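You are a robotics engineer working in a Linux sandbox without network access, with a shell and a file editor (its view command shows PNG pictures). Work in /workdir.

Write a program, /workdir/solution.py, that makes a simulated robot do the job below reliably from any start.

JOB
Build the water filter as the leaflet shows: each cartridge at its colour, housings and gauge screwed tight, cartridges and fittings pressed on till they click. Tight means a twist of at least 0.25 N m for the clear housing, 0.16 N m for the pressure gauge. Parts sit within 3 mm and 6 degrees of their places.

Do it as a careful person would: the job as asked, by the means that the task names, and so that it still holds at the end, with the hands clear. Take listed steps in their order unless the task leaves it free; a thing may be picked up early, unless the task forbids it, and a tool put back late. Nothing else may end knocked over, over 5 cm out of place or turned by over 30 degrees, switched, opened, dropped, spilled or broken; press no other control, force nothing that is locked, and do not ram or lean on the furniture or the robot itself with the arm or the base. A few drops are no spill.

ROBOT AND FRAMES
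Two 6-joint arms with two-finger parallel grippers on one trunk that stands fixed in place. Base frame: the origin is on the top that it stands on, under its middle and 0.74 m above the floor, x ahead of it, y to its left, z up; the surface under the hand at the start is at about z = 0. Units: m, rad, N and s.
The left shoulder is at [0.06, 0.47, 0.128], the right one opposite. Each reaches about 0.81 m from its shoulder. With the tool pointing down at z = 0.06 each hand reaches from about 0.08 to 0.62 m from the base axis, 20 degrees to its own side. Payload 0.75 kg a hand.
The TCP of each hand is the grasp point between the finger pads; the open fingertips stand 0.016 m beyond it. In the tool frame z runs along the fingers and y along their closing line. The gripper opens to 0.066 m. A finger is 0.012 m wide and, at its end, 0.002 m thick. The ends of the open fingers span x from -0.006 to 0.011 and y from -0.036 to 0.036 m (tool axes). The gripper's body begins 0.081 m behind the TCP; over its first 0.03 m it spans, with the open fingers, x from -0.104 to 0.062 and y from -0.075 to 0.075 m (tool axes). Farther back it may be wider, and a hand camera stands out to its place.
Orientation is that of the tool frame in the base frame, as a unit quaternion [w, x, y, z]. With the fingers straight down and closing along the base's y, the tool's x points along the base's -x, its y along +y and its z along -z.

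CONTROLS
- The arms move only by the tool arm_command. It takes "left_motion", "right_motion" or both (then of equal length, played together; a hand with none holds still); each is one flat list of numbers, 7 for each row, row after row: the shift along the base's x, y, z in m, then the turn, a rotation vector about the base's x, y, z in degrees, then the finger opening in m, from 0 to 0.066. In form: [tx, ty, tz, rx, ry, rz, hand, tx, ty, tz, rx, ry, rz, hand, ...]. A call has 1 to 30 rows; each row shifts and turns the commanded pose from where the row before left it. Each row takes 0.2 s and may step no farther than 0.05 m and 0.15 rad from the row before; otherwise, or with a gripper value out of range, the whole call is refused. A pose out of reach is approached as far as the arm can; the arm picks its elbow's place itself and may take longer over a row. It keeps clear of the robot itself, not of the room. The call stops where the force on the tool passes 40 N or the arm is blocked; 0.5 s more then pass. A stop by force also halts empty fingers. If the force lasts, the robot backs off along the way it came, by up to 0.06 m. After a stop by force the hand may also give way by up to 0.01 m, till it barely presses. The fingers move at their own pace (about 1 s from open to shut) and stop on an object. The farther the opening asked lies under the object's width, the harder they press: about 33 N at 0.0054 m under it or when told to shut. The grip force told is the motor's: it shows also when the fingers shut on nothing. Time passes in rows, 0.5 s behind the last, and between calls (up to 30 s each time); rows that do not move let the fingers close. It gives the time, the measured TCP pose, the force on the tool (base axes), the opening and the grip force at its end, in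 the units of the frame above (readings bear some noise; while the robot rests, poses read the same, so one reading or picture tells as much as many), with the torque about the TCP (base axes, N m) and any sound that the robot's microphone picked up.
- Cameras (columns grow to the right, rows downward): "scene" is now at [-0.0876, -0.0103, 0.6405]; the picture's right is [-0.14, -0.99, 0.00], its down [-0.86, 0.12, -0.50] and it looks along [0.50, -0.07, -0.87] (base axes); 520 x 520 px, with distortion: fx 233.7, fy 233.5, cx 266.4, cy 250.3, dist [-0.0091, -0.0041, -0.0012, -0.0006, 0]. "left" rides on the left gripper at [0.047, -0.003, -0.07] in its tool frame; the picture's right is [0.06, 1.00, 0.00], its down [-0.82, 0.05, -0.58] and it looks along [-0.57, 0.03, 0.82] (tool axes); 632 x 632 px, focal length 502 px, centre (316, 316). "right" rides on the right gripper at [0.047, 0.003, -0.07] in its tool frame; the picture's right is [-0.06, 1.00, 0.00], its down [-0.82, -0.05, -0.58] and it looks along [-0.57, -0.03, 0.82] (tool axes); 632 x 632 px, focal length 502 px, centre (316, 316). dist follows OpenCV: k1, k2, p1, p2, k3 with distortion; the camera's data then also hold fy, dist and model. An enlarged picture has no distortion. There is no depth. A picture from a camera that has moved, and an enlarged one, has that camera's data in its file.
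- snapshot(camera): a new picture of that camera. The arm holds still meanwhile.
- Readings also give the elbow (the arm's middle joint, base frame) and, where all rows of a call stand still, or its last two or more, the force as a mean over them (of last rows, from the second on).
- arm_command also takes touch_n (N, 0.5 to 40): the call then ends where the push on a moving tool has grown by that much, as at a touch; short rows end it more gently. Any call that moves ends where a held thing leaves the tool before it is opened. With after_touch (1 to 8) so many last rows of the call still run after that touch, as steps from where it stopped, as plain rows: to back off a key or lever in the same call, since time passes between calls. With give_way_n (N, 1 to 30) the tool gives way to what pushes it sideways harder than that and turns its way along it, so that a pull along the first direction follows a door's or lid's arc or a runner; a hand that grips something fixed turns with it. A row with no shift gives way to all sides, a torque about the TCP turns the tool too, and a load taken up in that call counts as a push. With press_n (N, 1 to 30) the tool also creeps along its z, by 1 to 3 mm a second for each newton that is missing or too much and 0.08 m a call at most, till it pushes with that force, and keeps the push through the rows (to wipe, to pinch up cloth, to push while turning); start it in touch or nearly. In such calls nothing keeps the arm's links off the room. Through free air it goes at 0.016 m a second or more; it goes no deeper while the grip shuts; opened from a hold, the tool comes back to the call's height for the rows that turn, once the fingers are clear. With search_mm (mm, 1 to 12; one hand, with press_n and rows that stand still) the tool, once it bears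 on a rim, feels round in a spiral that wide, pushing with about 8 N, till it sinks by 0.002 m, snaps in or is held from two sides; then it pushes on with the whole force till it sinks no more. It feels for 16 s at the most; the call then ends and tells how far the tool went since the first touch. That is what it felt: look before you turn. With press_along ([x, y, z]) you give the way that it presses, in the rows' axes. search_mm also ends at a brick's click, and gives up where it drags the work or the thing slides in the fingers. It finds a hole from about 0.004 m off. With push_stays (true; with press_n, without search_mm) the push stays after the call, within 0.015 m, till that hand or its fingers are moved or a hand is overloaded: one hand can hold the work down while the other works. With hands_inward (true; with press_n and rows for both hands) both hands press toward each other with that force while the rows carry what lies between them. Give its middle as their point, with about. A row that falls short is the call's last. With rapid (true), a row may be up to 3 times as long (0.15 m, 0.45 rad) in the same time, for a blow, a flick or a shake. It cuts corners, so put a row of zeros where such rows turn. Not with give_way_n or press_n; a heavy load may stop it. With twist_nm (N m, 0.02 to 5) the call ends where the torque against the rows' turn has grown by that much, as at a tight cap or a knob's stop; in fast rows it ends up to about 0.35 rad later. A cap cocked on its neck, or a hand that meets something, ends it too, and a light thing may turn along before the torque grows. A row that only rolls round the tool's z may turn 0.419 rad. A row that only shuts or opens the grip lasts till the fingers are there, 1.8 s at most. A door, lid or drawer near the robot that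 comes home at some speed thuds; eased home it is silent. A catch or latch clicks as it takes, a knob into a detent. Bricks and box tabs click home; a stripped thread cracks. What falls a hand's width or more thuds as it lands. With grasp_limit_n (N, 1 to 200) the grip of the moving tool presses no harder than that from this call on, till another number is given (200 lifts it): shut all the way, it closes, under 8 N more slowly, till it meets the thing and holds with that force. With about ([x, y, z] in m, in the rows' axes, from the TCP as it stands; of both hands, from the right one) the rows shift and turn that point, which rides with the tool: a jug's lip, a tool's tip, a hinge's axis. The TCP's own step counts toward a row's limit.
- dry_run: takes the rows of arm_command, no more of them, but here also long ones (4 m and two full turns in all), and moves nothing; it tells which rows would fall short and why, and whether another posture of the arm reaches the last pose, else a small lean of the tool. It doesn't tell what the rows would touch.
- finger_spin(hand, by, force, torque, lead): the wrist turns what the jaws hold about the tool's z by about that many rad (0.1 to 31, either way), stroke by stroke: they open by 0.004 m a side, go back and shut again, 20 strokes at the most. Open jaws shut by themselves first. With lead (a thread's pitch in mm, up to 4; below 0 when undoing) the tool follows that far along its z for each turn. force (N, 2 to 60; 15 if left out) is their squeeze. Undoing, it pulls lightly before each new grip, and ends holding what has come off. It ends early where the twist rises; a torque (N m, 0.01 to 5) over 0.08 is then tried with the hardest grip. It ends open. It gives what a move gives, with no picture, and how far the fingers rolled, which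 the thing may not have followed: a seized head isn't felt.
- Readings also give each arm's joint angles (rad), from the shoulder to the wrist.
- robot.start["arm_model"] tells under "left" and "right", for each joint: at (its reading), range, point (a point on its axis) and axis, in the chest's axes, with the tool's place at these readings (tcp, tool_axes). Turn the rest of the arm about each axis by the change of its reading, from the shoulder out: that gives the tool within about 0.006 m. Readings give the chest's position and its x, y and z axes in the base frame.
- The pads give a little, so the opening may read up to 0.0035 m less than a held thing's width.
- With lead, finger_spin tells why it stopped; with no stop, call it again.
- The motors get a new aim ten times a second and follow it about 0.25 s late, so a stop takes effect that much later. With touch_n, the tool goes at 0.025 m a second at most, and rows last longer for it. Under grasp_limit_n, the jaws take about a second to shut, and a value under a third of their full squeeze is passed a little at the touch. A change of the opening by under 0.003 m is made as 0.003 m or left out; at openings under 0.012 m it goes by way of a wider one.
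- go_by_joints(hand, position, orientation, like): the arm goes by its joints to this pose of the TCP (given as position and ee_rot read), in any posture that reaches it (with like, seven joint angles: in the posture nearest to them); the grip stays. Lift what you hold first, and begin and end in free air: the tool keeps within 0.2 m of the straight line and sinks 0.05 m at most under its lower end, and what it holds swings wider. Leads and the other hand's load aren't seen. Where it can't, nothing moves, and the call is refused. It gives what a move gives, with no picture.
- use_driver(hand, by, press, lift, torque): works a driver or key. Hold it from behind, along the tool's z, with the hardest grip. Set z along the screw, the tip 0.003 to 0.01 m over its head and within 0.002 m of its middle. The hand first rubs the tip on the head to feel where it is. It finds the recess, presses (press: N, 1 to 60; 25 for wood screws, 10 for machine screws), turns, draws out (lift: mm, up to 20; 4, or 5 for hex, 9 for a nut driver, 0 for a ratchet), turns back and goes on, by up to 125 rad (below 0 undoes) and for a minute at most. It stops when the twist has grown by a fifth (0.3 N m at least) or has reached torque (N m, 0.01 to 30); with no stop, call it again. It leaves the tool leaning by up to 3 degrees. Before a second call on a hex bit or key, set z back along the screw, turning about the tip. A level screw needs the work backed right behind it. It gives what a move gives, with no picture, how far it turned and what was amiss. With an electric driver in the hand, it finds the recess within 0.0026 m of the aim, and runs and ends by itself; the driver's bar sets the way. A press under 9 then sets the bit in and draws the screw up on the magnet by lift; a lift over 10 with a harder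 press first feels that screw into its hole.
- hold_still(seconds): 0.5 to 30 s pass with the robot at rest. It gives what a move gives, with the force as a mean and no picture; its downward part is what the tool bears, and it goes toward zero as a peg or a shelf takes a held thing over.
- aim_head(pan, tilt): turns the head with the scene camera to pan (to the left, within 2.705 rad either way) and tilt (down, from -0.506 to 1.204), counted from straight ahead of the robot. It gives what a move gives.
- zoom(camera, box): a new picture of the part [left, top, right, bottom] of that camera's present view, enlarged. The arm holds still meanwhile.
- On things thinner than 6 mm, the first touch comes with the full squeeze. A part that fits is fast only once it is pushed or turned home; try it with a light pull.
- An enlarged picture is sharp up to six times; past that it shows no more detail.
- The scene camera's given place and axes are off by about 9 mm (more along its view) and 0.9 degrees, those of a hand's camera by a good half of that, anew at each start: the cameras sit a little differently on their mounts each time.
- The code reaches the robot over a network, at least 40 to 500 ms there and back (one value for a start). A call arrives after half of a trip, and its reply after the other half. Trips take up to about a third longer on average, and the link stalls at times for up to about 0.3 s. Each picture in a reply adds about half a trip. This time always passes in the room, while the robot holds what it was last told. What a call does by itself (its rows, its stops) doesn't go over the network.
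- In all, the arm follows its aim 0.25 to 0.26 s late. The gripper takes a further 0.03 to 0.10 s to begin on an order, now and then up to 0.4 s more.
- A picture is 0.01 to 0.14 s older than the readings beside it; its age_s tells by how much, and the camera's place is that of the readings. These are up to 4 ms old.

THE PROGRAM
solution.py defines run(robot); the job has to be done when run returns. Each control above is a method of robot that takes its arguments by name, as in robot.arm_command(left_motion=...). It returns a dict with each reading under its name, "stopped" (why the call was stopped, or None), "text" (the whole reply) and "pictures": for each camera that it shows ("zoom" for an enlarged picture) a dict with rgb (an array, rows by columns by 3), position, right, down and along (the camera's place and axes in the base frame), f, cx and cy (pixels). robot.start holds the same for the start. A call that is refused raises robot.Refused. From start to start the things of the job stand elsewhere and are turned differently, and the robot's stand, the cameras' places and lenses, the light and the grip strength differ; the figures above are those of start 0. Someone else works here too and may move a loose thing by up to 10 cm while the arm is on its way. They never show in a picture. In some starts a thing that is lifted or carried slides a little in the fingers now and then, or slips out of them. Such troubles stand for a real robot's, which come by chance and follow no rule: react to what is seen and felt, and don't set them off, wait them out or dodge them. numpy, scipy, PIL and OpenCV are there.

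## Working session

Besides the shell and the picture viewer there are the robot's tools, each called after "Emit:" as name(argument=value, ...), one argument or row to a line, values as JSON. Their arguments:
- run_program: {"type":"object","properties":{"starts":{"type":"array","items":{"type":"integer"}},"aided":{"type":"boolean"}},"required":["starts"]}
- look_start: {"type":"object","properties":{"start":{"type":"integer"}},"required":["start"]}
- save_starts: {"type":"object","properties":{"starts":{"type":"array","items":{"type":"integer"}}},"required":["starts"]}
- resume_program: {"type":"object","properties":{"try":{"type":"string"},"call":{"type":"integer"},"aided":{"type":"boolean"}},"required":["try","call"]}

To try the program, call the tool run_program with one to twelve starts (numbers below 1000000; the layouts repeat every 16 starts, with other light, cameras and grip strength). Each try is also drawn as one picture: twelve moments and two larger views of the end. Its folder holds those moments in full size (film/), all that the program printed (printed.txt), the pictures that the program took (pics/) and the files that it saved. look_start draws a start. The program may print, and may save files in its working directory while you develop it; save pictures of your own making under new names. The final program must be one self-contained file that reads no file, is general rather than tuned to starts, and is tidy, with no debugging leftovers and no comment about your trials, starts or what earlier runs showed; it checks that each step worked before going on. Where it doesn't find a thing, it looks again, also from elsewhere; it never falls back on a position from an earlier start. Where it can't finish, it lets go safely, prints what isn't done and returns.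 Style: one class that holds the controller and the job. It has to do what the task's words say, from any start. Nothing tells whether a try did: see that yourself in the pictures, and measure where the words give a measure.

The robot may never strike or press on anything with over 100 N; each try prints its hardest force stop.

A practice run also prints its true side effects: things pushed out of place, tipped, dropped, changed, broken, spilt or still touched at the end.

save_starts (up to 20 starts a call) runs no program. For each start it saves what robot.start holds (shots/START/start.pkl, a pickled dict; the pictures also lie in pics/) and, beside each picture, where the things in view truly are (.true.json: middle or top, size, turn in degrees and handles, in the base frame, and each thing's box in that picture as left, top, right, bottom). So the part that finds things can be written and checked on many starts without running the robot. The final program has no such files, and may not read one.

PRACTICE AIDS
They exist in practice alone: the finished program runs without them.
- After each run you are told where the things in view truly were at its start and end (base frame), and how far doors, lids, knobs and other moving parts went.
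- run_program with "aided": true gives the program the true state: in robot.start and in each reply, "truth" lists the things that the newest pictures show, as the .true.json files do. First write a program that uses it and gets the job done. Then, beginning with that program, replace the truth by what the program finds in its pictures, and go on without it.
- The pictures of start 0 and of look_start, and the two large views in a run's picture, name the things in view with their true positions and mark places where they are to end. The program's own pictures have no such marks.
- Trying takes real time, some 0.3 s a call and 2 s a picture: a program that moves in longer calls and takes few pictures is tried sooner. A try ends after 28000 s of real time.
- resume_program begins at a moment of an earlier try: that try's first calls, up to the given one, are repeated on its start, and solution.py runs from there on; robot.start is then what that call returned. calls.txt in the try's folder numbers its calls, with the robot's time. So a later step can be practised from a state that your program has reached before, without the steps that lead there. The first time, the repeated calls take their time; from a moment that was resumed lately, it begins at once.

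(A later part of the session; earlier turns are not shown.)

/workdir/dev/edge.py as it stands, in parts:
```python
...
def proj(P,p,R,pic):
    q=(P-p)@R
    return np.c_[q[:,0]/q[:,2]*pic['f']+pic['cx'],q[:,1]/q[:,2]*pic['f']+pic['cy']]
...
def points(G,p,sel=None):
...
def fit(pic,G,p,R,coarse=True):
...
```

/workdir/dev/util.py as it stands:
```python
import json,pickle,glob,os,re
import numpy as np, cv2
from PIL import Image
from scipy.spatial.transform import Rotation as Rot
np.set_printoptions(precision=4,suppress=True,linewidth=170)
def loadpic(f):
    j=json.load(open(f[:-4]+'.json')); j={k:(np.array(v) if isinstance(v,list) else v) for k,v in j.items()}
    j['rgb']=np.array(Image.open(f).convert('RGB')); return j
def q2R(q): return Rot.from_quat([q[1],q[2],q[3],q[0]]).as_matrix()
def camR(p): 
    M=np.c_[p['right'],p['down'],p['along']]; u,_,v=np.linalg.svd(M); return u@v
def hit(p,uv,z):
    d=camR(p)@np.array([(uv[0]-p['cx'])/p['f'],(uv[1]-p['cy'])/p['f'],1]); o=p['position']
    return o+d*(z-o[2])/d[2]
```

View /workdir/dev/a.png

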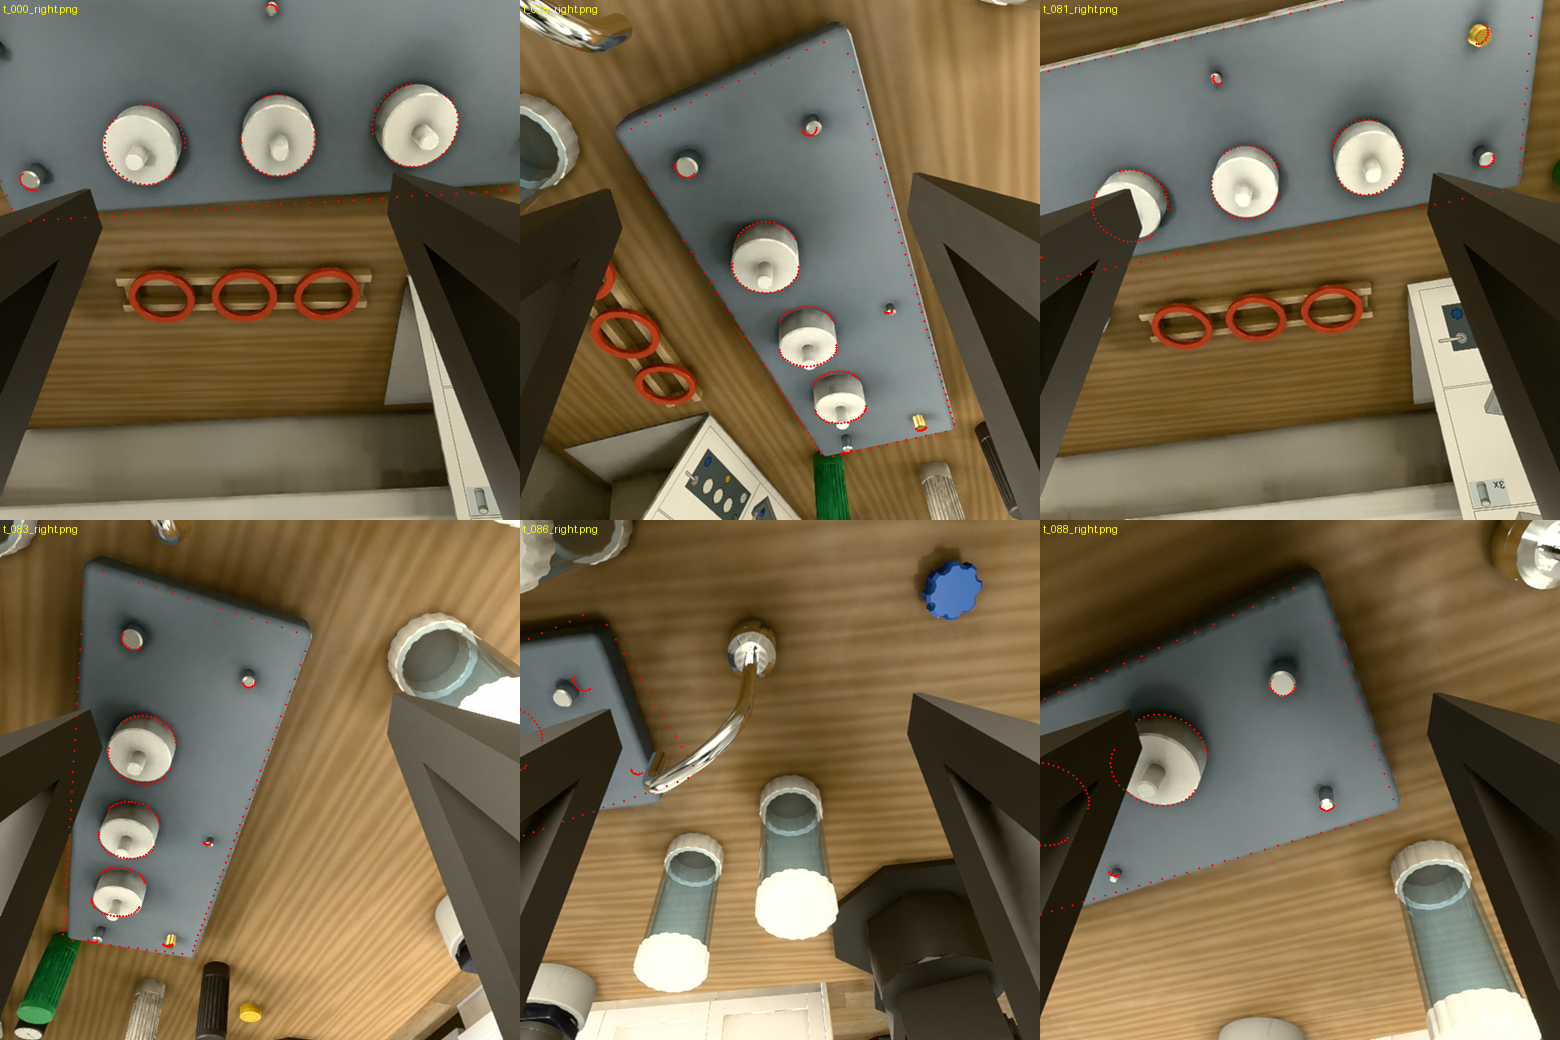

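```bash
cd /workdir; cat > dev/kin.py <<'E'
from util import *
J=[0,1,3,4,5,6]
def fk(m,q,frames=False):
    R=np.eye(3);t=np.array([0,0,0.128]);F=[]
    for k,j in enumerate(J):
        a=np.array(m['axis'][j],float);a/=np.linalg.norm(a);p=np.array(m['point'][j],float)
        F.append((R@p+t,R@a))
        Rj=Rot.from_rotvec(a*(q[k]-m['at'][j])).as_matrix()
        t=t+R@(p-Rj@p);R=R@Rj
    T=np.array(m['tool_axes']).T;u,_,v=np.linalg.svd(T)
    return (R@np.array(m['tcp'])+t,R@u@v)+((F,) if frames else ())
E
cat > dev/cal2.py <<'E'
from edge import *
from kin import *
run='runs/005_start4'; base=np.array([.365,-.05,0])
log=pickle.load(open(run+'/log.pkl','rb')); M=log[0][3]['arm_model']
G=pickle.load(open('dev/G.pkl','rb'))
for k in('sx','ex','gx','wx','ox','kx'): G[k]+=0.002
st={}; out=[]
for n,name,kw,d in log:
    st.update(d)
    for h in('left','right'):
        if h in d['pictures']:
            f=f'{run}/pics/{n:03d}_{h}.png'; pic=loadpic(f); q=np.array(st[h+'_joint angles'])[J]
            pf,Rf=fk(M[h],q); pr,Rr=np.array(st[h+'_position']),q2R(st[h+'_ee_rot'])
            p0=pic['position']-base;R0=camR(pic)
            p,R,m,res=fit(pic,G,p0,R0)
            dr=Rot.from_matrix(R@R0.T).as_rotvec()
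            F=fk(M[h],q,True)[2]
            A=np.array([np.r_[np.cross(a,pic['position']-o),a] for o,a in F]).T
            dq=np.linalg.solve(A,np.r_[p-p0,dr])
            if m[0].sum()>90: 
                print(h[0],n,m[0].sum(),round(res,2),'fk',np.round((pf-pr)*1000,1),'dp',np.round((p-p0)*1000,1),np.round(np.degrees(dr),2),'dq',np.round(np.degrees(dq),2),q,st[h+'_ft_force'])
                out.append(dict(h=h,n=n,q=q,p=p+base,R=R,pic={k:v for k,v in pic.items() if k!='rgb'},pr=pr,Rr=Rr,F=st[h+'_ft_force'],T=st[h+'_wrist_torque'],m=m))
pickle.dump((M,out),open('dev/c2.pkl','wb'))
E
time python3 dev/cal2.py
```

```text
r 0 140 0.12 fk [-0.1 -0.1 -0.3] dp [-0.9  9.6 -7.3] [ 1.27 -1.91 -0.79] dq [ 0.9   0.22  0.73 -0.81 -3.09  1.51] [0.951 0.525 0.833 0.    1.801 0.946] [-0.5, -0.9, 0.0]Traceback (most recent call last):
  File "/workdir/dev/cal2.py", line 12, in <module>
    f=f'{run}/pics/{n:03d}_{h}.png'; pic=loadpic(f); q=np.array(st[h+'_joint angles'])[J]
                                         ~~~~~~~^^^
  File "/workdir/dev/util.py", line 7, in loadpic
    j=json.load(open(f[:-4]+'.json')); j={k:(np.array(v) if isinstance(v,list) else v) for k,v in j.items()}
                ~~~~^^^^^^^^^^^^^^^^
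FileNotFoundError: [Errno 2] No such file or directory: 'runs/005_start4/pics/067_right.json'

real	0m2.978s
user	0m5.248s
sys	0m0.239s
```

```bash
cd /workdir; sed -i "s|f=f'{run}/pics/{n:03d}_{h}.png'|f=FS[h].pop(0)|; s|^st={}; out=\[\]|st={}; out=[]; FS={h:sorted(glob.glob(f'{run}/pics/*_{h}.png')) for h in('left','right')}|" dev/cal2.py; time python3 dev/cal2.py; tail -5 runs/005_start4/calls.txt
```

```text
r 0 140 0.12 fk [-0.1 -0.1 -0.3] dp [-0.9  9.6 -7.3] [ 1.27 -1.91 -0.79] dq [ 0.9   0.22  0.73 -0.81 -3.09  1.51] [0.951 0.525 0.833 0.    1.801 0.946] [-0.5, -0.9, 0.0]
r 67 150 0.15 fk [ 0.2 -0.3 -0.1] dp [-5.4  6.1 -7.8] [ 1.12 -2.25 -0.65] dq [ 1.38 -0.94  2.32 -0.49 -3.87  2.01] [ 0.682  0.037  1.632  0.019  1.501 -0.578] [2.9, 2.7, 0.7]
r 69 118 0.12 fk [-0.1  0.1 -0.5] dp [-0.4  9.1 -8.8] [ 1.25 -1.44 -0.65] dq [  0.68  -8.69  19.15  -0.73 -12.25   0.99] [ 1.054  0.829  0.222 -0.002  2.082  1.173] [-0.5, -1.0, 0.6]
r 71 109 0.14 fk [-0.2  0.3  0.1] dp [-3.9  2.6 -6.2] [ 1.09 -1.6  -0.69] dq [ 0.68 -1.03  2.28 -0.01 -3.22  1.31] [ 0.632  0.002  1.58   0.019  1.602 -1.3  ] [3.9, 3.0, 0.6]
r 77 122 0.13 fk [-0.3 -0.1  0.1] dp [-3.2 10.2 -7.5] [ 1.25 -1.88 -0.8 ] dq [ 1.37  0.25  0.73 -0.8  -3.11  2.1 ] [0.967 0.166 1.36  0.014 1.634 0.534] [0.4, 1.2, -1.8]
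r 79 138 0.15 fk [-0.3 -0.1  0.1] dp [-4.3  7.3 -8. ] [ 1.03 -2.21 -0.68] dq [ 1.79 -0.56  1.73 -0.61 -3.56  2.48] [ 0.707 -0.201  1.897  0.017  1.461 -0.161] [2.4, 3.3, 1.2]
r 81 107 0.14 fk [-0.2 -0.  -0.1] dp [-3.3 12.1 -7.9] [ 0.96 -2.   -1.  ] dq [ 1.49  0.71  0.13 -1.18 -2.74  2.4 ] [1.009 0.271 1.236 0.005 1.634 0.752] [-1.7, -4.6, -1.5]
r 91 131 0.12 fk [ 0.4  0.3 -0.2] dp [-6.   5.3 -7.5] [ 1.65 -1.77 -0.69] dq [ 1.18 -1.09  2.58 -0.32 -3.93  1.75] [ 0.892  0.147  1.337  0.024  1.677 -0.627] [-3.2, -2.5, -2.1]
r 93 142 0.16 fk [-0.2 -0.1  0.6] dp [-2.4  7.4 -4.2] [ 1.06 -1.14 -0.82] dq [ 1.13  0.07  0.47 -0.03 -2.14  1.91] [ 0.787 -0.11   1.759  0.023  1.508 -0.286] [2.3, 2.0, 0.6]
r 95 113 0.19 fk [-0.1 -0.   0.1] dp [-5.8  2.2 -6.1] [ 0.96 -2.21 -0.57] dq [ 0.98 -1.47  2.76 -0.36 -3.69  1.54] [ 0.576 -0.077  1.78   0.019  1.459 -1.316] [1.0, 0.0, 1.3]
l 100 181 0.11 fk [-0.   0.4 -0.6] dp [ 2.2 -1.7 19.7] [-7.95 -2.22 -1.27] dq [-1.06 -1.23 -3.06  4.74 -2.84 -0.04] [ 0.771  0.784  0.276  0.012  2.121 -1.295] [-2.7, 1.6, 0.2]
l 102 179 0.13 fk [-0.6 -0.3 -0.8] dp [ 3.9 -3.8  1.6] [-5.11  0.62 -1.28] dq [-1.    2.42 -6.07  4.76  0.51  0.16] [ 0.777  0.791  0.241  0.012  2.128 -1.274] [-1.1, 2.9, 0.1]
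l 104 165 0.14 fk [ 0.1  0.4 -0.1] dp [ 0.4 -1.6 -3.6] [-4.9   1.1   0.85] dq [-1.26 -0.71  0.93  4.43 -2.56 -0.9 ] [ 0.707  0.295  1.381  0.012  1.51  -1.018] [5.0, -3.6, 1.2]
l 108 182 0.16 fk [ 0.5  0.1 -0.5] dp [ 1.6 -1.7 -0.5] [-4.97  1.12  0.39] dq [-1.16 -0.99  0.92  4.05 -2.99 -0.79] [ 0.869  0.401  1.169  0.009  1.585 -0.609] [-3.8, 2.7, -0.9]
l 110 108 0.11 fk [ 0.2  0.3 -0.1] dp [ 2.9 -0.6  2.4] [-4.46  1.23  0.8 ] dq [-1.63 -0.69  0.06  3.91 -1.83 -1.26] [ 0.834  0.117  1.559  0.007  1.484 -0.04 ] [2.8, -2.5, 0.6]
l 112 172 0.14 fk [-0.5  0.1  0.1] dp [ 2.5 -1.7 -2.3] [-5.36  0.91 -0.69] dq [-1.29 -0.98  1.28  4.98 -2.92 -0.5 ] [ 0.672  0.501  0.759  0.012  1.908 -1.522] [-5.1, 3.8, -3.0]
l 116 181 0.15 fk [-0.1 -0.1 -0. ] dp [ 6.6 -0.8  0.6] [-4.92  1.41 -0.15] dq [-1.93  0.11 -0.96  4.54 -1.51 -1.43] [ 0.764  0.208  1.213  0.012  1.742 -0.593] [2.5, -2.3, 0.8]
l 118 171 0.13 fk [ 0.1 -0.4  0.2] dp [ 4.  -1.6 -0.8] [-4.99  0.14  0.41] dq [-1.73 -0.22 -0.35  4.29 -1.9  -1.38] [ 0.55  -0.017  1.595  0.012  1.59  -0.859] [2.8, -2.6, 2.0]
l 122 155 0.17 fk [ 0.2 -0.   0.6] dp [ 2.8 -1.2 -0. ] [-4.84  0.6   0.54] dq [-1.62 -0.61  0.13  4.03 -2.21 -1.25] [ 0.714  0.047  1.562  0.009  1.552 -0.445] [3.1, -2.9, 0.9]
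l 124 172 0.13 fk [0.4 0.4 0.7] dp [ 2.7 -1.8 -1.3] [-5.05  0.49  0.24] dq [-1.5  -0.53  0.18  4.25 -2.38 -1.09] [ 0.668  0.087  1.436  0.01   1.635 -0.78 ] [-2.8, 2.1, -1.7]
l 128 105 0.12 fk [ 0.   0.1 -0.2] dp [-5.   5.2  5.7] [-3.45  0.96 -0.74] dq [-0.56 -3.82  5.78  2.89 -4.29 -0.31] [ 0.981  0.529  0.702 -0.007  1.92   1.321] [-3.1, 4.5, -3.9]
127 138.6 s arm_command
128 138.7 s snapshot
129 139.8 s arm_command
130 139.9 s snapshot
131 143.2 s arm_command
real	0m45.819s
user	1m25.798s
sys	0m2.586s
```

```bash
cd /workdir; cat > dev/cal3.py <<'E'
from edge import *
from kin import *
M,D=pickle.load(open('dev/c2.pkl','rb'))
G=pickle.load(open('dev/G.pkl','rb'))
for k in('sx','ex','gx','wx','ox','kx'): G[k]+=0.002
base=np.array([.365,-.05,0])
P=points(G,np.array([0,0,1.]))[0]+base
for h in('right','left'):
    S=[d for d in D if d['h']==h]
    def cam(x,d,y=np.zeros(6)):
        p0,R0,F=fk(M[h],d['q'],True)
        tq=np.array([np.cross(F[5][0]+0.0*R0[:,2]-R0[:,0]*0.03-o,[0,0,-1])@a for o,a in F])
        p1,R1=fk(M[h],d['q']+x[:6]+x[12:18]*tq+y)
        Rt=R1@R0.T@d['Rr']; pt=p1+d['pr']-p0
        cp=d['Rr'].T@(d['pic']['position']-d['pr']); cR=d['Rr'].T@camR(d['pic'])
        return pt+Rt@(cp+x[6:9]),Rt@Rot.from_rotvec(x[9:12]).as_matrix()@cR
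    for sag in(1e-4,0.1):
        def res(x):
            o=[x[:6]/.05,x[6:9]/.004,x[9:12]/.008,x[12:18]/sag]
            for d in S:
                p,R=cam(x,d); ok,uv,n=d['m']
                o.append(((proj(P[ok],p,R,d['pic'])-uv[ok])*n[ok]).sum(1)/5)
            return np.concatenate(o)
        r=least_squares(res,np.zeros(18),loss='soft_l1'); x=r.x
        print(h,np.degrees(x[:6]).round(2),x[6:9]*1000,np.degrees(x[9:12]).round(2),np.degrees(x[12:]).round(2),r.cost)
        for d in S:
            p,R=cam(x,d); ok,uv,n=d['m']
            y=least_squares(lambda y:np.r_[((proj(P[ok],*cam(x,d,y),d['pic'])-uv[ok])*n[ok]).sum(1)*3,y/0.01],np.zeros(6),loss='cauchy').x
            print('  ',d['n'],((d['p']-p)*1000).round(1),np.degrees(Rot.from_matrix(d['R']@R.T).as_rotvec()).round(2),np.sqrt(np.mean((((proj(P[ok],p,R,d['pic'])-uv[ok])*n[ok]).sum(1))**2)).round(1),np.degrees(y).round(2),d['F'],d['T'])
E
time python3 dev/cal3.py
```

```text
right [ 0.61 -0.35 -0.35 -0.46 -1.27  1.15] [-0.5322  4.8584 11.3223] [ 0.2  -0.4   0.01] [ 0. -0. -0.  0. -0. -0.] 25.8026148180489
   0 [ 0.5 -0.2  0.4] [ 0.12  0.01 -0.15] 1.2 [-0.08 -0.05  0.02  0.07 -0.06  0.08] [-0.5, -0.9, 0.0] [-0.02, 0.02, -0.04]
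   67 [-1.  -0.3  0.8] [-0.07 -0.12 -0.13] 0.7 [ 0.07 -0.17  0.05 -0.11  0.11  0.22] [2.9, 2.7, 0.7] [-0.1, 0.04, 0.01]
   69 [ 1.2 -0.5 -1.7] [-0.04  0.23  0.13] 1.3 [-0.18  0.17  0.07  0.22 -0.03 -0.18] [-0.5, -1.0, 0.6] [0.12, 0.0, 0.02]
   71 [1.  0.  1.4] [-0.12  0.31 -0.12] 0.8 [-0.02  0.17 -0.45 -0.01  0.48  0.11] [3.9, 3.0, 0.6] [-0.04, 0.05, 0.01]
   77 [-0.3  1.   1. ] [-0.08  0.06 -0.22] 0.6 [ 0.1   0.05 -0.21 -0.01  0.17  0.29] [0.4, 1.2, -1.8] [0.09, -0.05, -0.01]
   79 [-1.7 -0.4  1.2] [-0.06 -0.01 -0.17] 0.8 [ 0.13 -0.24 -0.02 -0.03  0.34  0.31] [2.4, 3.3, 1.2] [-0.06, 0.12, 0.01]
   81 [-1.   2.4  0.1] [-0.37 -0.14 -0.42] 0.8 [ 0.19  0.19 -0.33 -0.16  0.26  0.51] [-1.7, -4.6, -1.5] [0.04, 0.0, 0.02]
   91 [0.4 0.3 0.8] [ 0.02  0.03 -0.07] 1.1 [-0.02  0.07 -0.23  0.01  0.13  0.06] [-3.2, -2.5, -2.1] [0.07, -0.09, 0.02]
   93 [1.6 0.4 4.8] [-0.25  0.93 -0.27] 1.1 [-0.14  0.28 -0.87  0.25  1.09  0.11] [2.3, 2.0, 0.6] [-0.04, 0.1, 0.02]
   95 [-1.9 -0.8  1.6] [-0.17 -0.26 -0.07] 1.0 [ 0.1  -0.36  0.12 -0.2   0.2   0.21] [1.0, 0.0, 1.3] [-0.03, 0.11, -0.04]
right [ 0.25  0.15  4.24 -0.04 -2.34  0.85] [-0.5778  4.8919  4.7441] [ 0.28 -0.04 -0.  ] [  0.    -0.8  -11.82  -5.82   3.92  -0.21] 17.467323397128375
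   0 [-2.3  0.1 -0.8] [ 0.05 -0.59 -0.16] 0.8 [ 0.07 -0.12  0.19 -0.12 -0.18  0.23] [-0.5, -0.9, 0.0] [-0.02, 0.02, -0.04]
   67 [-2.   0.2 -0.3] [-0.11 -0.5  -0.01] 0.7 [ 0.3  -0.3   0.37 -0.34 -0.3   0.34] [2.9, 2.7, 0.7] [-0.1, 0.04, 0.01]
   69 [-2.5 -1.4 -1.7] [ 0.24 -0.55  0.03] 0.6 [-0.07  0.03  0.05  0.1  -0.02  0.1 ] [-0.5, -1.0, 0.6] [0.12, 0.0, 0.02]
   71 [-0.   0.3  1.7] [-0.2   0.02 -0.05] 0.7 [ 0.16  0.01 -0.29 -0.2   0.35  0.22] [3.9, 3.0, 0.6] [-0.04, 0.05, 0.01]
   77 [-2.4  1.1 -0.7] [-0.11 -0.49 -0.18] 0.6 [ 0.46 -0.15  0.24 -0.43 -0.25  0.62] [0.4, 1.2, -1.8] [0.09, -0.05, -0.01]
   79 [-2.6 -0.1 -0.3] [-0.07 -0.5  -0.05] 0.6 [ 0.35 -0.4   0.31 -0.3  -0.11  0.45] [2.4, 3.3, 1.2] [-0.06, 0.12, 0.01]
   81 [-3.2  2.7 -1.5] [-0.42 -0.69 -0.39] 0.7 [ 0.63  0.01  0.14 -0.69 -0.18  0.95] [-1.7, -4.6, -1.5] [0.04, 0.0, 0.02]
   91 [-1.4  0.1 -0.4] [ 0.03 -0.32 -0.05] 0.6 [ 0.15 -0.19  0.29 -0.15 -0.28  0.17] [-3.2, -2.5, -2.1] [0.07, -0.09, 0.02]
   93 [0.5 0.5 3.3] [-0.24  0.49 -0.17] 0.9 [ 0.1   0.08 -0.45 -0.    0.63  0.25] [2.3, 2.0, 0.6] [-0.04, 0.1, 0.02]
   95 [-2.  -0.   1.9] [-0.24 -0.56  0.08] 0.9 [ 0.28 -0.38  0.09 -0.4   0.08  0.26] [1.0, 0.0, 1.3] [-0.03, 0.11, -0.04]
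left [ 0.43 -0.83  2.22  2.62 -3.27  0.3 ] [ 4.7117  8.6186 -5.5208] [ 0.31 -2.03 -0.05] [ 0.  0. -0.  0. -0. -0.] 835.2204069427212
   100 [-6.   9.2 19.5] [-3.39 -3.76  0.1 ] 24.8 [-0.25 -9.11 13.01 -0.39 -8.9  -0.75] [-2.7, 1.6, 0.2] [0.06, 0.06, 0.0]
   102 [-4.4  6.9  1.1] [-0.52 -0.92  0.05] 3.6 [-1.04 -0.58  1.    0.92 -0.09 -0.62] [-1.1, 2.9, 0.1] [0.01, -0.04, 0.01]
   104 [-2.4  1.6 -0.8] [0.23 0.23 0.41] 4.2 [ 0.02 -0.31  0.64 -0.   -0.01  0.43] [5.0, -3.6, 1.2] [0.04, 0.05, -0.01]
   108 [ 0.3 -1.   1.5] [0.2  0.2  0.28] 1.2 [ 0.12  0.24 -0.63 -0.11  0.55  0.44] [-3.8, 2.7, -0.9] [-0.06, -0.04, 0.01]
   110 [ 6.4 -4.6  4.7] [0.41 1.64 0.33] 3.3 [-0.51  1.9  -3.13  0.85  2.57 -0.11] [2.8, -2.5, 0.6] [-0.01, 0.11, 0.02]
   112 [-4.4  8.9 -1.4] [-0.77 -0.66  0.07] 3.9 [-0.51 -3.5   5.98  0.09 -3.48 -0.62] [-5.1, 3.8, -3.0] [-0.05, -0.05, 0.0]
   116 [ 4.1 -0.2  3.4] [0.31 1.06 0.06] 1.0 [-0.42  1.01 -1.96  0.42  1.8  -0.19] [2.5, -2.3, 0.8] [-0.02, -0.13, -0.01]
   118 [ 0.9 -0.8  3.1] [0.27 0.38 0.24] 1.0 [ 0.05  0.38 -0.98 -0.04  1.    0.36] [2.8, -2.6, 2.0] [0.05, 0.07, 0.03]
   122 [ 2.8 -2.9  3.3] [0.34 0.84 0.27] 1.6 [-0.01  1.03 -1.77  0.24  1.5   0.34] [3.1, -2.9, 0.9] [0.04, 0.1, -0.02]
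   124 [-0.2 -0.7  2.1] [0.22 0.26 0.24] 0.8 [ 0.12  0.2  -0.6  -0.03  0.67  0.4 ] [-2.8, 2.1, -1.7] [-0.05, -0.06, 0.01]
   128 [8.3 5.5 2.4] [-0.87  1.94  0.05] 2.6 [-1.53 -0.05  0.08  2.    0.24 -0.85] [-3.1, 4.5, -3.9] [-0.07, -0.02, -0.04]
left [-0.71 -3.71  4.01  3.93 -4.21 -0.66] [-5.6606  4.719  -6.0411] [-0.34 -1.66 -0.05] [ 0.    3.07  1.57 45.98  1.5   0.9 ] 762.6654885266273
   100 [-3.1  7.8 17.2] [-3.25 -3.07 -0.14] 23.8 [-0.48 -6.66  8.81  0.15 -6.55 -0.92] [-2.7, 1.6, 0.2] [0.06, 0.06, 0.0]
   102 [-1.8  5.9 -1.3] [-0.4  -0.23 -0.17] 4.4 [-0.37 -5.44 10.52 -0.01 -5.48 -0.84] [-1.1, 2.9, 0.1] [0.01, -0.04, 0.01]
   104 [ 3.2  0.1 -1.3] [0.14 1.01 0.14] 2.3 [-0.43  0.87 -1.01  0.51  1.01 -0.29] [5.0, -3.6, 1.2] [0.04, 0.05, -0.01]
   108 [ 1.1 -0.4  1.5] [ 0.07  0.47 -0.01] 1.4 [ 0.01  0.18 -0.53  0.1   0.56  0.04] [-3.8, 2.7, -0.9] [-0.06, -0.04, 0.01]
   110 [ 4.6 -3.4  5.2] [ 0.68  1.18 -0.08] 1.9 [-0.2   1.42 -2.61  0.31  2.43 -0.13] [2.8, -2.5, 0.6] [-0.01, 0.11, 0.02]
   112 [ 2.4  4.5 -2.9] [-0.62  0.22 -0.24] 1.8 [-0.77 -0.57  1.4   0.62 -0.96 -0.91] [-5.1, 3.8, -3.0] [-0.05, -0.05, 0.0]
   116 [5.8 1.  3.5] [ 0.29  1.43 -0.15] 2.0 [-0.76  1.21 -2.22  0.67  2.18 -0.66] [2.5, -2.3, 0.8] [-0.02, -0.13, -0.01]
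   118 [7.  0.2 3.8] [ 0.18  1.21 -0.03] 1.6 [-0.74  1.5  -2.37  0.44  2.01 -0.65] [2.8, -2.6, 2.0] [0.05, 0.07, 0.03]
   122 [ 4.7 -1.5  4.1] [ 0.43  1.09 -0.03] 0.9 [-0.32  1.19 -2.06  0.29  1.91 -0.24] [3.1, -2.9, 0.9] [0.04, 0.1, -0.02]
   124 [ 4.4 -0.2  2.5] [ 0.17  0.93 -0.03] 0.7 [-0.47  0.99 -1.67  0.39  1.48 -0.39] [-2.8, 2.1, -1.7] [-0.05, -0.06, 0.01]
   128 [-4.  -0.4 -0.2] [ 0.11 -0.61  0.64] 1.7 [ 0.28 -0.15  0.09 -0.28  0.06  0.88] [-3.1, 4.5, -3.9] [-0.07, -0.02, -0.04]
real	0m8.872s
user	0m15.437s
sys	0m0.056s
```

```bash
cd /workdir; sed -i "s/S=\[d for d in D if d\['h'\]==h\]/S=[d for d in D if d['h']==h and d['n']!=100]/; s/for h in('right','left')/for h in('left',)/" dev/cal3.py; python3 dev/cal3.py; python3 - <<'E'
import pickle
log=pickle.load(open('/workdir/runs/005_start4/log.pkl','rb'))
for n,name,kw,d in log:
    if n in(99,100,68,69): print(n,name,d['text'][:900],d['pictures'])
E
```

```text
left [ 0.21 -0.67  0.86  2.73 -2.1   0.21] [4.8439 5.8108 0.7768] [-0.01 -1.96 -0.06] [-0.  0. -0.  0. -0. -0.] 115.98208230563804
   102 [-1.3  2.6  2.6] [-0.35 -0.61  0.01] 2.0 [-0.33 -0.3   0.04  0.17 -0.04 -0.27] [-1.1, 2.9, 0.1] [0.01, -0.04, 0.01]
   104 [-1.4  1.2 -0.4] [0.33 0.53 0.33] 4.4 [-0.05 -0.03  0.17  0.1   0.46  0.29] [5.0, -3.6, 1.2] [0.04, 0.05, -0.01]
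   108 [ 1.6 -0.9  1.9] [0.2  0.47 0.19] 1.3 [-0.01  0.43 -0.99  0.03  0.86  0.24] [-3.8, 2.7, -0.9] [-0.06, -0.04, 0.01]
   110 [ 6.9 -2.2  4.8] [0.26 1.79 0.25] 2.1 [-0.85  1.65 -2.81  1.05  2.52 -0.53] [2.8, -2.5, 0.6] [-0.01, 0.11, 0.02]
   112 [-2.2  5.4 -0.5] [-0.54 -0.37  0.01] 1.9 [-0.37 -2.13  3.57  0.12 -2.07 -0.45] [-5.1, 3.8, -3.0] [-0.05, -0.05, 0.0]
   116 [ 6.1 -0.4  3.7] [ 0.27  1.33 -0.  ] 0.8 [-0.66  1.53 -2.73  0.65  2.27 -0.41] [2.5, -2.3, 0.8] [-0.02, -0.13, -0.01]
   118 [ 2.4 -0.5  3.2] [0.26 0.67 0.16] 0.9 [-0.17  0.71 -1.37  0.11  1.33  0.08] [2.8, -2.6, 2.0] [0.05, 0.07, 0.03]
   122 [ 3.9 -1.6  3.4] [0.26 1.07 0.19] 1.2 [-0.32  1.09 -1.85  0.43  1.64 -0.04] [3.1, -2.9, 0.9] [0.04, 0.1, -0.02]
   124 [ 1.5 -0.7  2.3] [0.22 0.55 0.16] 0.8 [-0.09  0.55 -1.09  0.14  1.04  0.15] [-2.8, 2.1, -1.7] [-0.05, -0.06, 0.01]
   128 [7.  6.5 3.1] [-1.07  1.72  0.01] 2.2 [-1.59 -0.2   0.11  2.1   0.26 -0.84] [-3.1, 4.5, -3.9] [-0.07, -0.02, -0.04]
left [-0.47 -2.75  3.06  3.55 -3.22 -0.32] [-0.4711  3.2894 -2.9481] [-0.48 -0.98 -0.07] [  0.     2.17  -0.22   6.13 -26.16  -0.  ] 60.193284726849356
   102 [-0.3  2.9  0.3] [-0.46 -0.07  0.06] 1.1 [-0.54 -0.17  0.24  0.67 -0.06 -0.19] [-1.1, 2.9, 0.1] [0.01, -0.04, 0.01]
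   104 [ 3.3 -0.  -1.1] [ 0.17  1.01 -0.  ] 2.4 [-0.41  0.9  -1.07  0.48  1.06 -0.39] [5.0, -3.6, 1.2] [0.04, 0.05, -0.01]
   108 [ 2.7 -0.4  1.5] [ 0.1   0.71 -0.09] 1.1 [-0.13  0.43 -0.9   0.2   0.81 -0.15] [-3.8, 2.7, -0.9] [-0.06, -0.04, 0.01]
   110 [ 6.4 -1.7  4.8] [ 0.4   1.55 -0.09] 1.3 [-0.69  1.46 -2.55  0.76  2.41 -0.67] [2.8, -2.5, 0.6] [-0.01, 0.11, 0.02]
   112 [ 2.3  3.1 -2. ] [-0.55  0.19 -0.08] 1.3 [-0.61 -0.23  0.66  0.55 -0.55 -0.58] [-5.1, 3.8, -3.0] [-0.05, -0.05, 0.0]
   116 [7.6 0.6 3.3] [ 0.24  1.62 -0.17] 1.4 [-0.94  1.63 -2.78  0.87  2.44 -0.8 ] [2.5, -2.3, 0.8] [-0.02, -0.13, -0.01]
   118 [7.1 0.1 3.3] [ 0.16  1.24 -0.12] 1.3 [-0.75  1.56 -2.36  0.47  1.97 -0.72] [2.8, -2.6, 2.0] [0.05, 0.07, 0.03]
   122 [ 5.8 -0.8  3.5] [ 0.29  1.29 -0.1 ] 0.8 [-0.59  1.31 -2.11  0.54  1.92 -0.58] [3.1, -2.9, 0.9] [0.04, 0.1, -0.02]
   124 [ 5.  -0.3  2.2] [ 0.17  1.04 -0.09] 0.7 [-0.54  1.16 -1.82  0.47  1.57 -0.49] [-2.8, 2.1, -1.7] [-0.05, -0.06, 0.01]
   128 [-0.9  3.4  0.8] [-0.52 -0.04  0.16] 1.1 [-0.39 -0.32  0.26  0.52  0.01  0.01] [-3.1, 4.5, -3.9] [-0.07, -0.02, -0.04]
68 arm_command t: 64.3
left_position: [0.302, 0.5016, 0.2497]
left_ee_rot: [-0.009, 0.0, 1.0, -0.003]
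left_ft_force: [2.5, 1.0, -0.2]
left_wrist_torque: [0.0, -0.04, -0.01]
left_grip_width: 0.066
left_grip_force: 0.0
left_joint angles: [-0.133, -0.367, 0.0, 1.871, 0.003, 1.656, -0.134]
left_elbow: [0.009, 0.463, 0.4289]
right_position: [0.3192, -0.0151, 0.2367]
right_ee_rot: [0.003, 0.061, 0.998, 0.004]
right_ft_force: [-0.5, -1.0, 0.6]
right_wrist_torque: [0.12, 0.0, 0.02]
right_grip_width: 0.066
right_grip_force: 0.0
right_joint angles: [1.054, 0.829, 0.0, 0.222, -0.002, 2.082, 1.173]
right_elbow: [0.1892, -0.2428, 0.287]
right hand out of reach, approached as far as the arm can: row 11 (row 11: the arm is stretched; short by 0.018 m and 0.105 rad)
right joints allow a turn about the tool's z of: [1.745, -4.189]
chest position: [-0.0001, 0.0, 0.128]
chest axes: [[1.0, 0.0, 0.0], [0.0, 1.0, 0.0], [0.0 {}
69 snapshot taken {'right': {'position': array([ 0.2724, -0.007 ,  0.3043]), 'right': array([0.181 , 0.9835, 0.003 ]), 'down': array([ 0.8028, -0.1496,  0.5772]), 'along': array([ 0.5682, -0.1021, -0.8166]), 'f': 502.1, 'cx': 316.0, 'cy': 316.0, 'age_s': 0.019}}
99 arm_command t: 106.2
left_position: [0.4228, 0.1143, 0.2461]
left_ee_rot: [-0.016, 0.86, 0.51, -0.011]
left_ft_force: [-2.7, 1.6, 0.2]
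left_wrist_torque: [0.06, 0.06, 0.0]
left_grip_width: 0.066
left_grip_force: 0.1
left_joint angles: [0.771, 0.784, 0.0, 0.276, 0.012, 2.121, -1.295]
left_elbow: [0.2421, 0.2929, 0.2988]
left hand out of reach, approached as far as the arm can: row 15 (row 15: the arm is stretched; short by 0.005 m and 0.017 rad)
right_position: [0.3092, -0.5765, 0.2643]
right_ee_rot: [-0.003, -0.382, 0.924, 0.017]
right_ft_force: [-0.6, 1.0, -2.4]
right_wrist_torque: [-0.08, -0.06, 0.03]
right_grip_width: 0.066
right_grip_force: 0.1
right_joint angles: [-0.415, -0.267, 0.0, 1.735, 0.017, 1.703, -1.197]
right_elbow: [0.04, -0.461, 0.4331]
left joints allow a turn about the tool's z of: [1.745, -4.363]
chest position: [-0.0001, 0.0, 0.128]
chest axes: [[1.0, 0.0, 0.0], [0.0, 1.0, 0.0], {}
100 snapshot taken {'left': {'position': array([0.4474, 0.1542, 0.313 ]), 'right': array([ 0.9024, -0.4288, -0.0434]), 'down': array([-0.3295, -0.7514,  0.5717]), 'along': array([-0.2777, -0.5015, -0.8194]), 'f': 502.1, 'cx': 316.0, 'cy': 316.0, 'age_s': 0.017}}
```

```bash
cd /workdir
cat > dev/lib1.py <<'E'
import numpy as np, pickle, time
from scipy.spatial.transform import Rotation as Rot
np.set_printoptions(precision=4,suppress=True,linewidth=150)
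DOWN=np.diag([-1.,1,-1])
def Rz(a): c,s=np.cos(a),np.sin(a); return np.array([[c,-s,0],[s,c,0],[0,0,1]])
def Ry(a): c,s=np.cos(a),np.sin(a); return np.array([[c,0,s],[0,1,0],[-s,0,c]])
def Rx(a): c,s=np.cos(a),np.sin(a); return np.array([[1,0,0],[0,c,-s],[0,s,c]])
rad=np.radians
def q2R(q): return Rot.from_quat([q[1],q[2],q[3],q[0]]).as_matrix()
SG={'left':-1,'right':1}
L1=np.hypot(.06,.3);A1=np.arctan2(.06,.3);L2=.3;L3=.1997
def SH(h): return np.array([.06,-.47*SG[h],.128])
def fk(h,q):
    s=SG[h];R0=Rz(s*q[0]);R=R0@Ry(q[1]+q[2]);e=SH(h)+R0@Ry(q[1]+A1)@[0,0,L1];w=e+R[:,2]*L2
    R=R@Rz(s*q[3])@Ry(q[4])@Rz(s*q[5]); return w+L3*R[:,2],R
def ik(h,p,R):
    s=SG[h];w=p-L3*R[:,2]-SH(h);a=np.arctan2(w[1],w[0]);r=np.hypot(w[0],w[1]);d=np.linalg.norm(w)
    if d>.598: return None
    e=np.arccos((d*d-L1*L1-L2*L2)/(2*L1*L2));u=np.arctan2(r,w[2])-np.arctan2(L2*np.sin(e),L1+L2*np.cos(e))
    M=(Rz(a)@Ry(u+e)).T@R
    return np.array([s*a,u-A1,e+A1,s*np.arctan2(M[1,2],M[0,2]),np.arccos(np.clip(M[2,2],-1,1)),s*np.arctan2(M[2,1],-M[2,0])])
def okq(q): return q is not None and -1.7<q[1]<1.15 and q[2]<3.0 and abs(q[3])<1.5 and .25<q[4]<2.12 and abs(q[5])<2.95
class B:
    def __init__(s,robot):
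        s.robot=robot; s.r=dict(robot.start); s.log=[]; s.n=0
        s.cmd={h:s.pose(h) for h in('left','right')}
        s.grip={h:0.066 for h in('left','right')}
        s.rec('start',{},robot.start)
    def rec(s,name,kw,r):
        d={k:v for k,v in r.items() if k!='pictures'}
        d['pictures']={c:{k:v for k,v in p.items() if k!='rgb'} for c,p in r.get('pictures',{}).items()}
        d['cmd']=dict(s.cmd)
        s.log.append((s.n,name,kw,d))
    def call(s,name,**kw):
        s.n+=1
        r=getattr(s.robot,name)(**kw)
        s.r.update({k:v for k,v in r.items()})
        s.rec(name,kw,r)
        return r
    def save(s): pickle.dump(s.log,open('log.pkl','wb'))
    def pose(s,h): return np.array(s.r[h+'_position']),q2R(s.r[h+'_ee_rot'])
    def go(s,h,p,R=None,g=None,step=0.04,hold=0,**kw):
        p0,R0=s.cmd[h]
        p=np.array(p,float)
        if R is None: R=R0
        if g is not None: s.grip[h]=g
        q0,q1=ik(h,p0,R0),ik(h,p,R)
        n=1
        while True:
            ps=[(p0,R0)]+[(p0+(p-p0)*k/n,fk(h,q0+(q1-q0)*k/n)[1]) for k in range(1,n+1)]
            rows=[list(b[0]-a[0])+list(np.degrees(Rot.from_matrix(b[1]@a[1].T).as_rotvec()))+[s.grip[h]] for a,b in zip(ps,ps[1:])]
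            A=np.array(rows)
            if np.linalg.norm(A[:,:3],axis=1).max()<=step and np.linalg.norm(A[:,3:6],axis=1).max()<8.3: break
            n+=1
        rows+=[[0]*6+[s.grip[h]]]*hold
        s.cmd[h]=(p,R)
        for i in range(0,len(rows),30):
            r=s.call('arm_command',**{h+'_motion':[float(x) for row in rows[i:i+30] for x in row]},**kw)
            if r['stopped'] or 'out of reach' in r['text']: print('STOPPED',r['stopped'],[l for l in r['text'].split('\n') if 'reach' in l]); s.cmd[h]=s.pose(h); break
        return r
E
cat dev/lib1.py > solution.py; cat >> solution.py <<'E'
def run(robot):
    b=B(robot)
    t0=time.time()
    base=np.array([.365,-.05,0]) if abs(robot.start['left_position'][0]-.3308)<.001 else np.array([.315,0,0])
    b.go('left',[0.28,0.5,0.25],DOWN); b.go('right',[0.28,-0.5,0.25],DOWN)
    b.call('zoom',camera='scene',box=[190,220,350,380])
    rng=np.random.default_rng(1)
    for h in ['right','left']:
        k=0
        while k<26:
            c=base+[0.01,rng.uniform(-.08,.08),0.04]
            az=np.arctan2(*(c-SH(h))[1::-1])
            tilt=rad(rng.choice([0,0,rng.uniform(-15,45)]))
            R=Rz(az)@Ry(-tilt)@Rx(rad(rng.uniform(-15,15))*(tilt!=0))@Rz(rad(rng.uniform(-170,170)))@DOWN
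            look=R@[-.57,0,.82]
            p=c-look*rng.uniform(.14,.3)
            if p[2]<.19 or p[2]>.3 or p[0]>.47 or (p[1]>.05 and p[0]>.40) or not okq(ik(h,p,R)): continue
            k+=1
            b.go(h,p,R,hold=2 if k%2 else 0)
            b.call('snapshot',camera=h)
            if k%6==0:
                b.call('hold_still',seconds=1); b.call('snapshot',camera=h)
            if k%6==3:
                b.go(h,p+[0,0,-.02],R,hold=2); b.call('snapshot',camera=h)
        b.go(h,[0.28,0.5 if h=='left' else -0.5,0.25],DOWN)
    print(time.time()-t0)
    b.save()
E
```

```text
(no output)
```

Emit:
run_program(
  starts=[4,14],
  aided=true,
)

```text
start 4: the program ran to its end; ended at 202 s after 142 calls; force stops 0; side effects: none; picture: runs/006_start4/film.png
truly, at the start (base frame, m): red seal ring middle [0.54, -0.013, 0.015], turned -93.0 degrees; red seal ring middle [0.536, -0.084, 0.015], turned -93.0 degrees; red seal ring middle [0.531, -0.156, 0.015], turned -93.0 degrees; white cartridge middle [0.331, 0.273, 0.044], turned -148.0 degrees; clear housing middle [0.207, -0.241, 0.064], turned -25.0 degrees; black cartridge middle [0.256, 0.207, 0.044], turned -44.0 degrees; clear housing middle [0.26, -0.343, 0.064], turned -61.0 degrees; green cartridge middle [0.445, 0.196, 0.044], turned 124.0 degrees; clear housing middle [0.498, -0.248, 0.064], turned -87.0 degrees; inlet elbow middle [0.207, 0.397, 0.018], turned -48.0 degrees; blue knob middle [0.425, -0.465, 0.014], turned -32.0 degrees; swan neck spout middle [0.393, -0.311, 0.07], turned 117.0 degrees; yellow month wheel middle [0.185, 0.296, 0.007], turned -155.0 degrees; pressure gauge middle [0.479, 0.384, 0.017], turned -106.0 degrees; filter base middle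 [0.365, -0.05, 0.035], turned -90.0 degrees; ring rest middle [0.536, -0.084, 0.006], turned -93.0 degrees
truly, at the end (base frame, m): red seal ring middle [0.54, -0.013, 0.015], turned -93.0 degrees; red seal ring middle [0.536, -0.084, 0.015], turned -93.0 degrees; red seal ring middle [0.531, -0.156, 0.015], turned -93.0 degrees; white cartridge middle [0.331, 0.273, 0.044], turned -148.0 degrees; clear housing middle [0.207, -0.241, 0.064], turned -25.0 degrees; black cartridge middle [0.256, 0.207, 0.044], turned -44.0 degrees; clear housing middle [0.26, -0.343, 0.064], turned -61.0 degrees; green cartridge middle [0.445, 0.196, 0.044], turned 124.0 degrees; clear housing middle [0.498, -0.248, 0.064], turned -87.0 degrees; inlet elbow middle [0.207, 0.397, 0.018], turned -48.0 degrees; blue knob middle [0.425, -0.465, 0.014], turned -32.0 degrees; swan neck spout middle [0.393, -0.311, 0.07], turned 117.0 degrees; yellow month wheel middle [0.185, 0.296, 0.007], turned -155.0 degrees; pressure gauge middle [0.479, 0.384, 0.017], turned -106.0 degrees; foot gasket middle [0.265, -0.61, 0.014], turned -90.0 degrees; foot flange middle [0.355, -0.63, 0.006], turned -90.0 degrees
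158.00149631500244

start 14: the program crashed; ended at 2 s after 1 calls; force stops 0; side effects: none; picture: runs/006_start14/film.png
truly, at the start (base frame, m): red seal ring middle [0.444, 0.057, 0.015], turned -91.0 degrees; red seal ring middle [0.443, -0.015, 0.015], turned -91.0 degrees; red seal ring middle [0.441, -0.087, 0.015], turned -91.0 degrees; white cartridge middle [0.318, 0.282, 0.044], turned -96.0 degrees; clear housing middle [0.167, -0.204, 0.064], turned -90.0 degrees; black cartridge middle [0.244, 0.251, 0.044], turned -84.0 degrees; clear housing middle [0.347, -0.286, 0.064], turned -145.0 degrees; green cartridge middle [0.432, 0.179, 0.044], turned 41.0 degrees; clear housing middle [0.543, -0.156, 0.064], turned 155.0 degrees; inlet elbow middle [0.128, 0.298, 0.018], turned 92.0 degrees; swan neck spout middle [0.429, -0.417, 0.07], turned -33.0 degrees; yellow month wheel middle [0.257, 0.396, 0.007], turned -46.0 degrees; pressure gauge middle [0.404, 0.336, 0.017], turned 57.0 degrees; filter base middle [0.315, 0.0, 0.035], turned -90.0 degrees; ring rest middle [0.443, -0.015, 0.006], turned -91.0 degrees; leaflet middle [0.579, 0.32, 0.133], turned -90.0 degrees
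truly, at the end (base frame, m): red seal ring middle [0.444, 0.057, 0.015], turned -91.0 degrees; red seal ring middle [0.443, -0.015, 0.015], turned -91.0 degrees; red seal ring middle [0.441, -0.087, 0.015], turned -91.0 degrees; white cartridge middle [0.318, 0.282, 0.044], turned -96.0 degrees; clear housing middle [0.167, -0.204, 0.064], turned -90.0 degrees; black cartridge middle [0.244, 0.251, 0.044], turned -84.0 degrees; clear housing middle [0.347, -0.286, 0.064], turned -145.0 degrees; green cartridge middle [0.432, 0.179, 0.044], turned 41.0 degrees; clear housing middle [0.543, -0.156, 0.064], turned 155.0 degrees; inlet elbow middle [0.128, 0.298, 0.018], turned 92.0 degrees; swan neck spout middle [0.429, -0.417, 0.07], turned -33.0 degrees; yellow month wheel middle [0.257, 0.396, 0.007], turned -46.0 degrees; pressure gauge middle [0.404, 0.336, 0.017], turned 57.0 degrees; filter base middle [0.315, 0.0, 0.035], turned -90.0 degrees; ring rest middle [0.443, -0.015, 0.006], turned -91.0 degrees; leaflet middle [0.579, 0.32, 0.133], turned -90.0 degrees
Traceback (most recent call last):
  File "solution.py", line 65, in run
    b.go('left',[0.28,0.5,0.25],DOWN); b.go('right',[0.28,-0.5,0.25],DOWN)
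                                       ~~~~^^^^^^^^^^^^^^^^^^^^^^^^^^^^^^^
  File "solution.py", line 50, in go
    ps=[(p0,R0)]+[(p0+(p-p0)*k/n,fk(h,q0+(q1-q0)*k/n)[1]) for k in range(1,n+1)]
                                          ~~^~~
TypeError: unsupported operand type(s) for -: 'float' and 'NoneType'
```

```bash
cd /workdir; ls runs
```

```text
002_start1
003_start4
004_start4
005_start4
006_start14
006_start4
```

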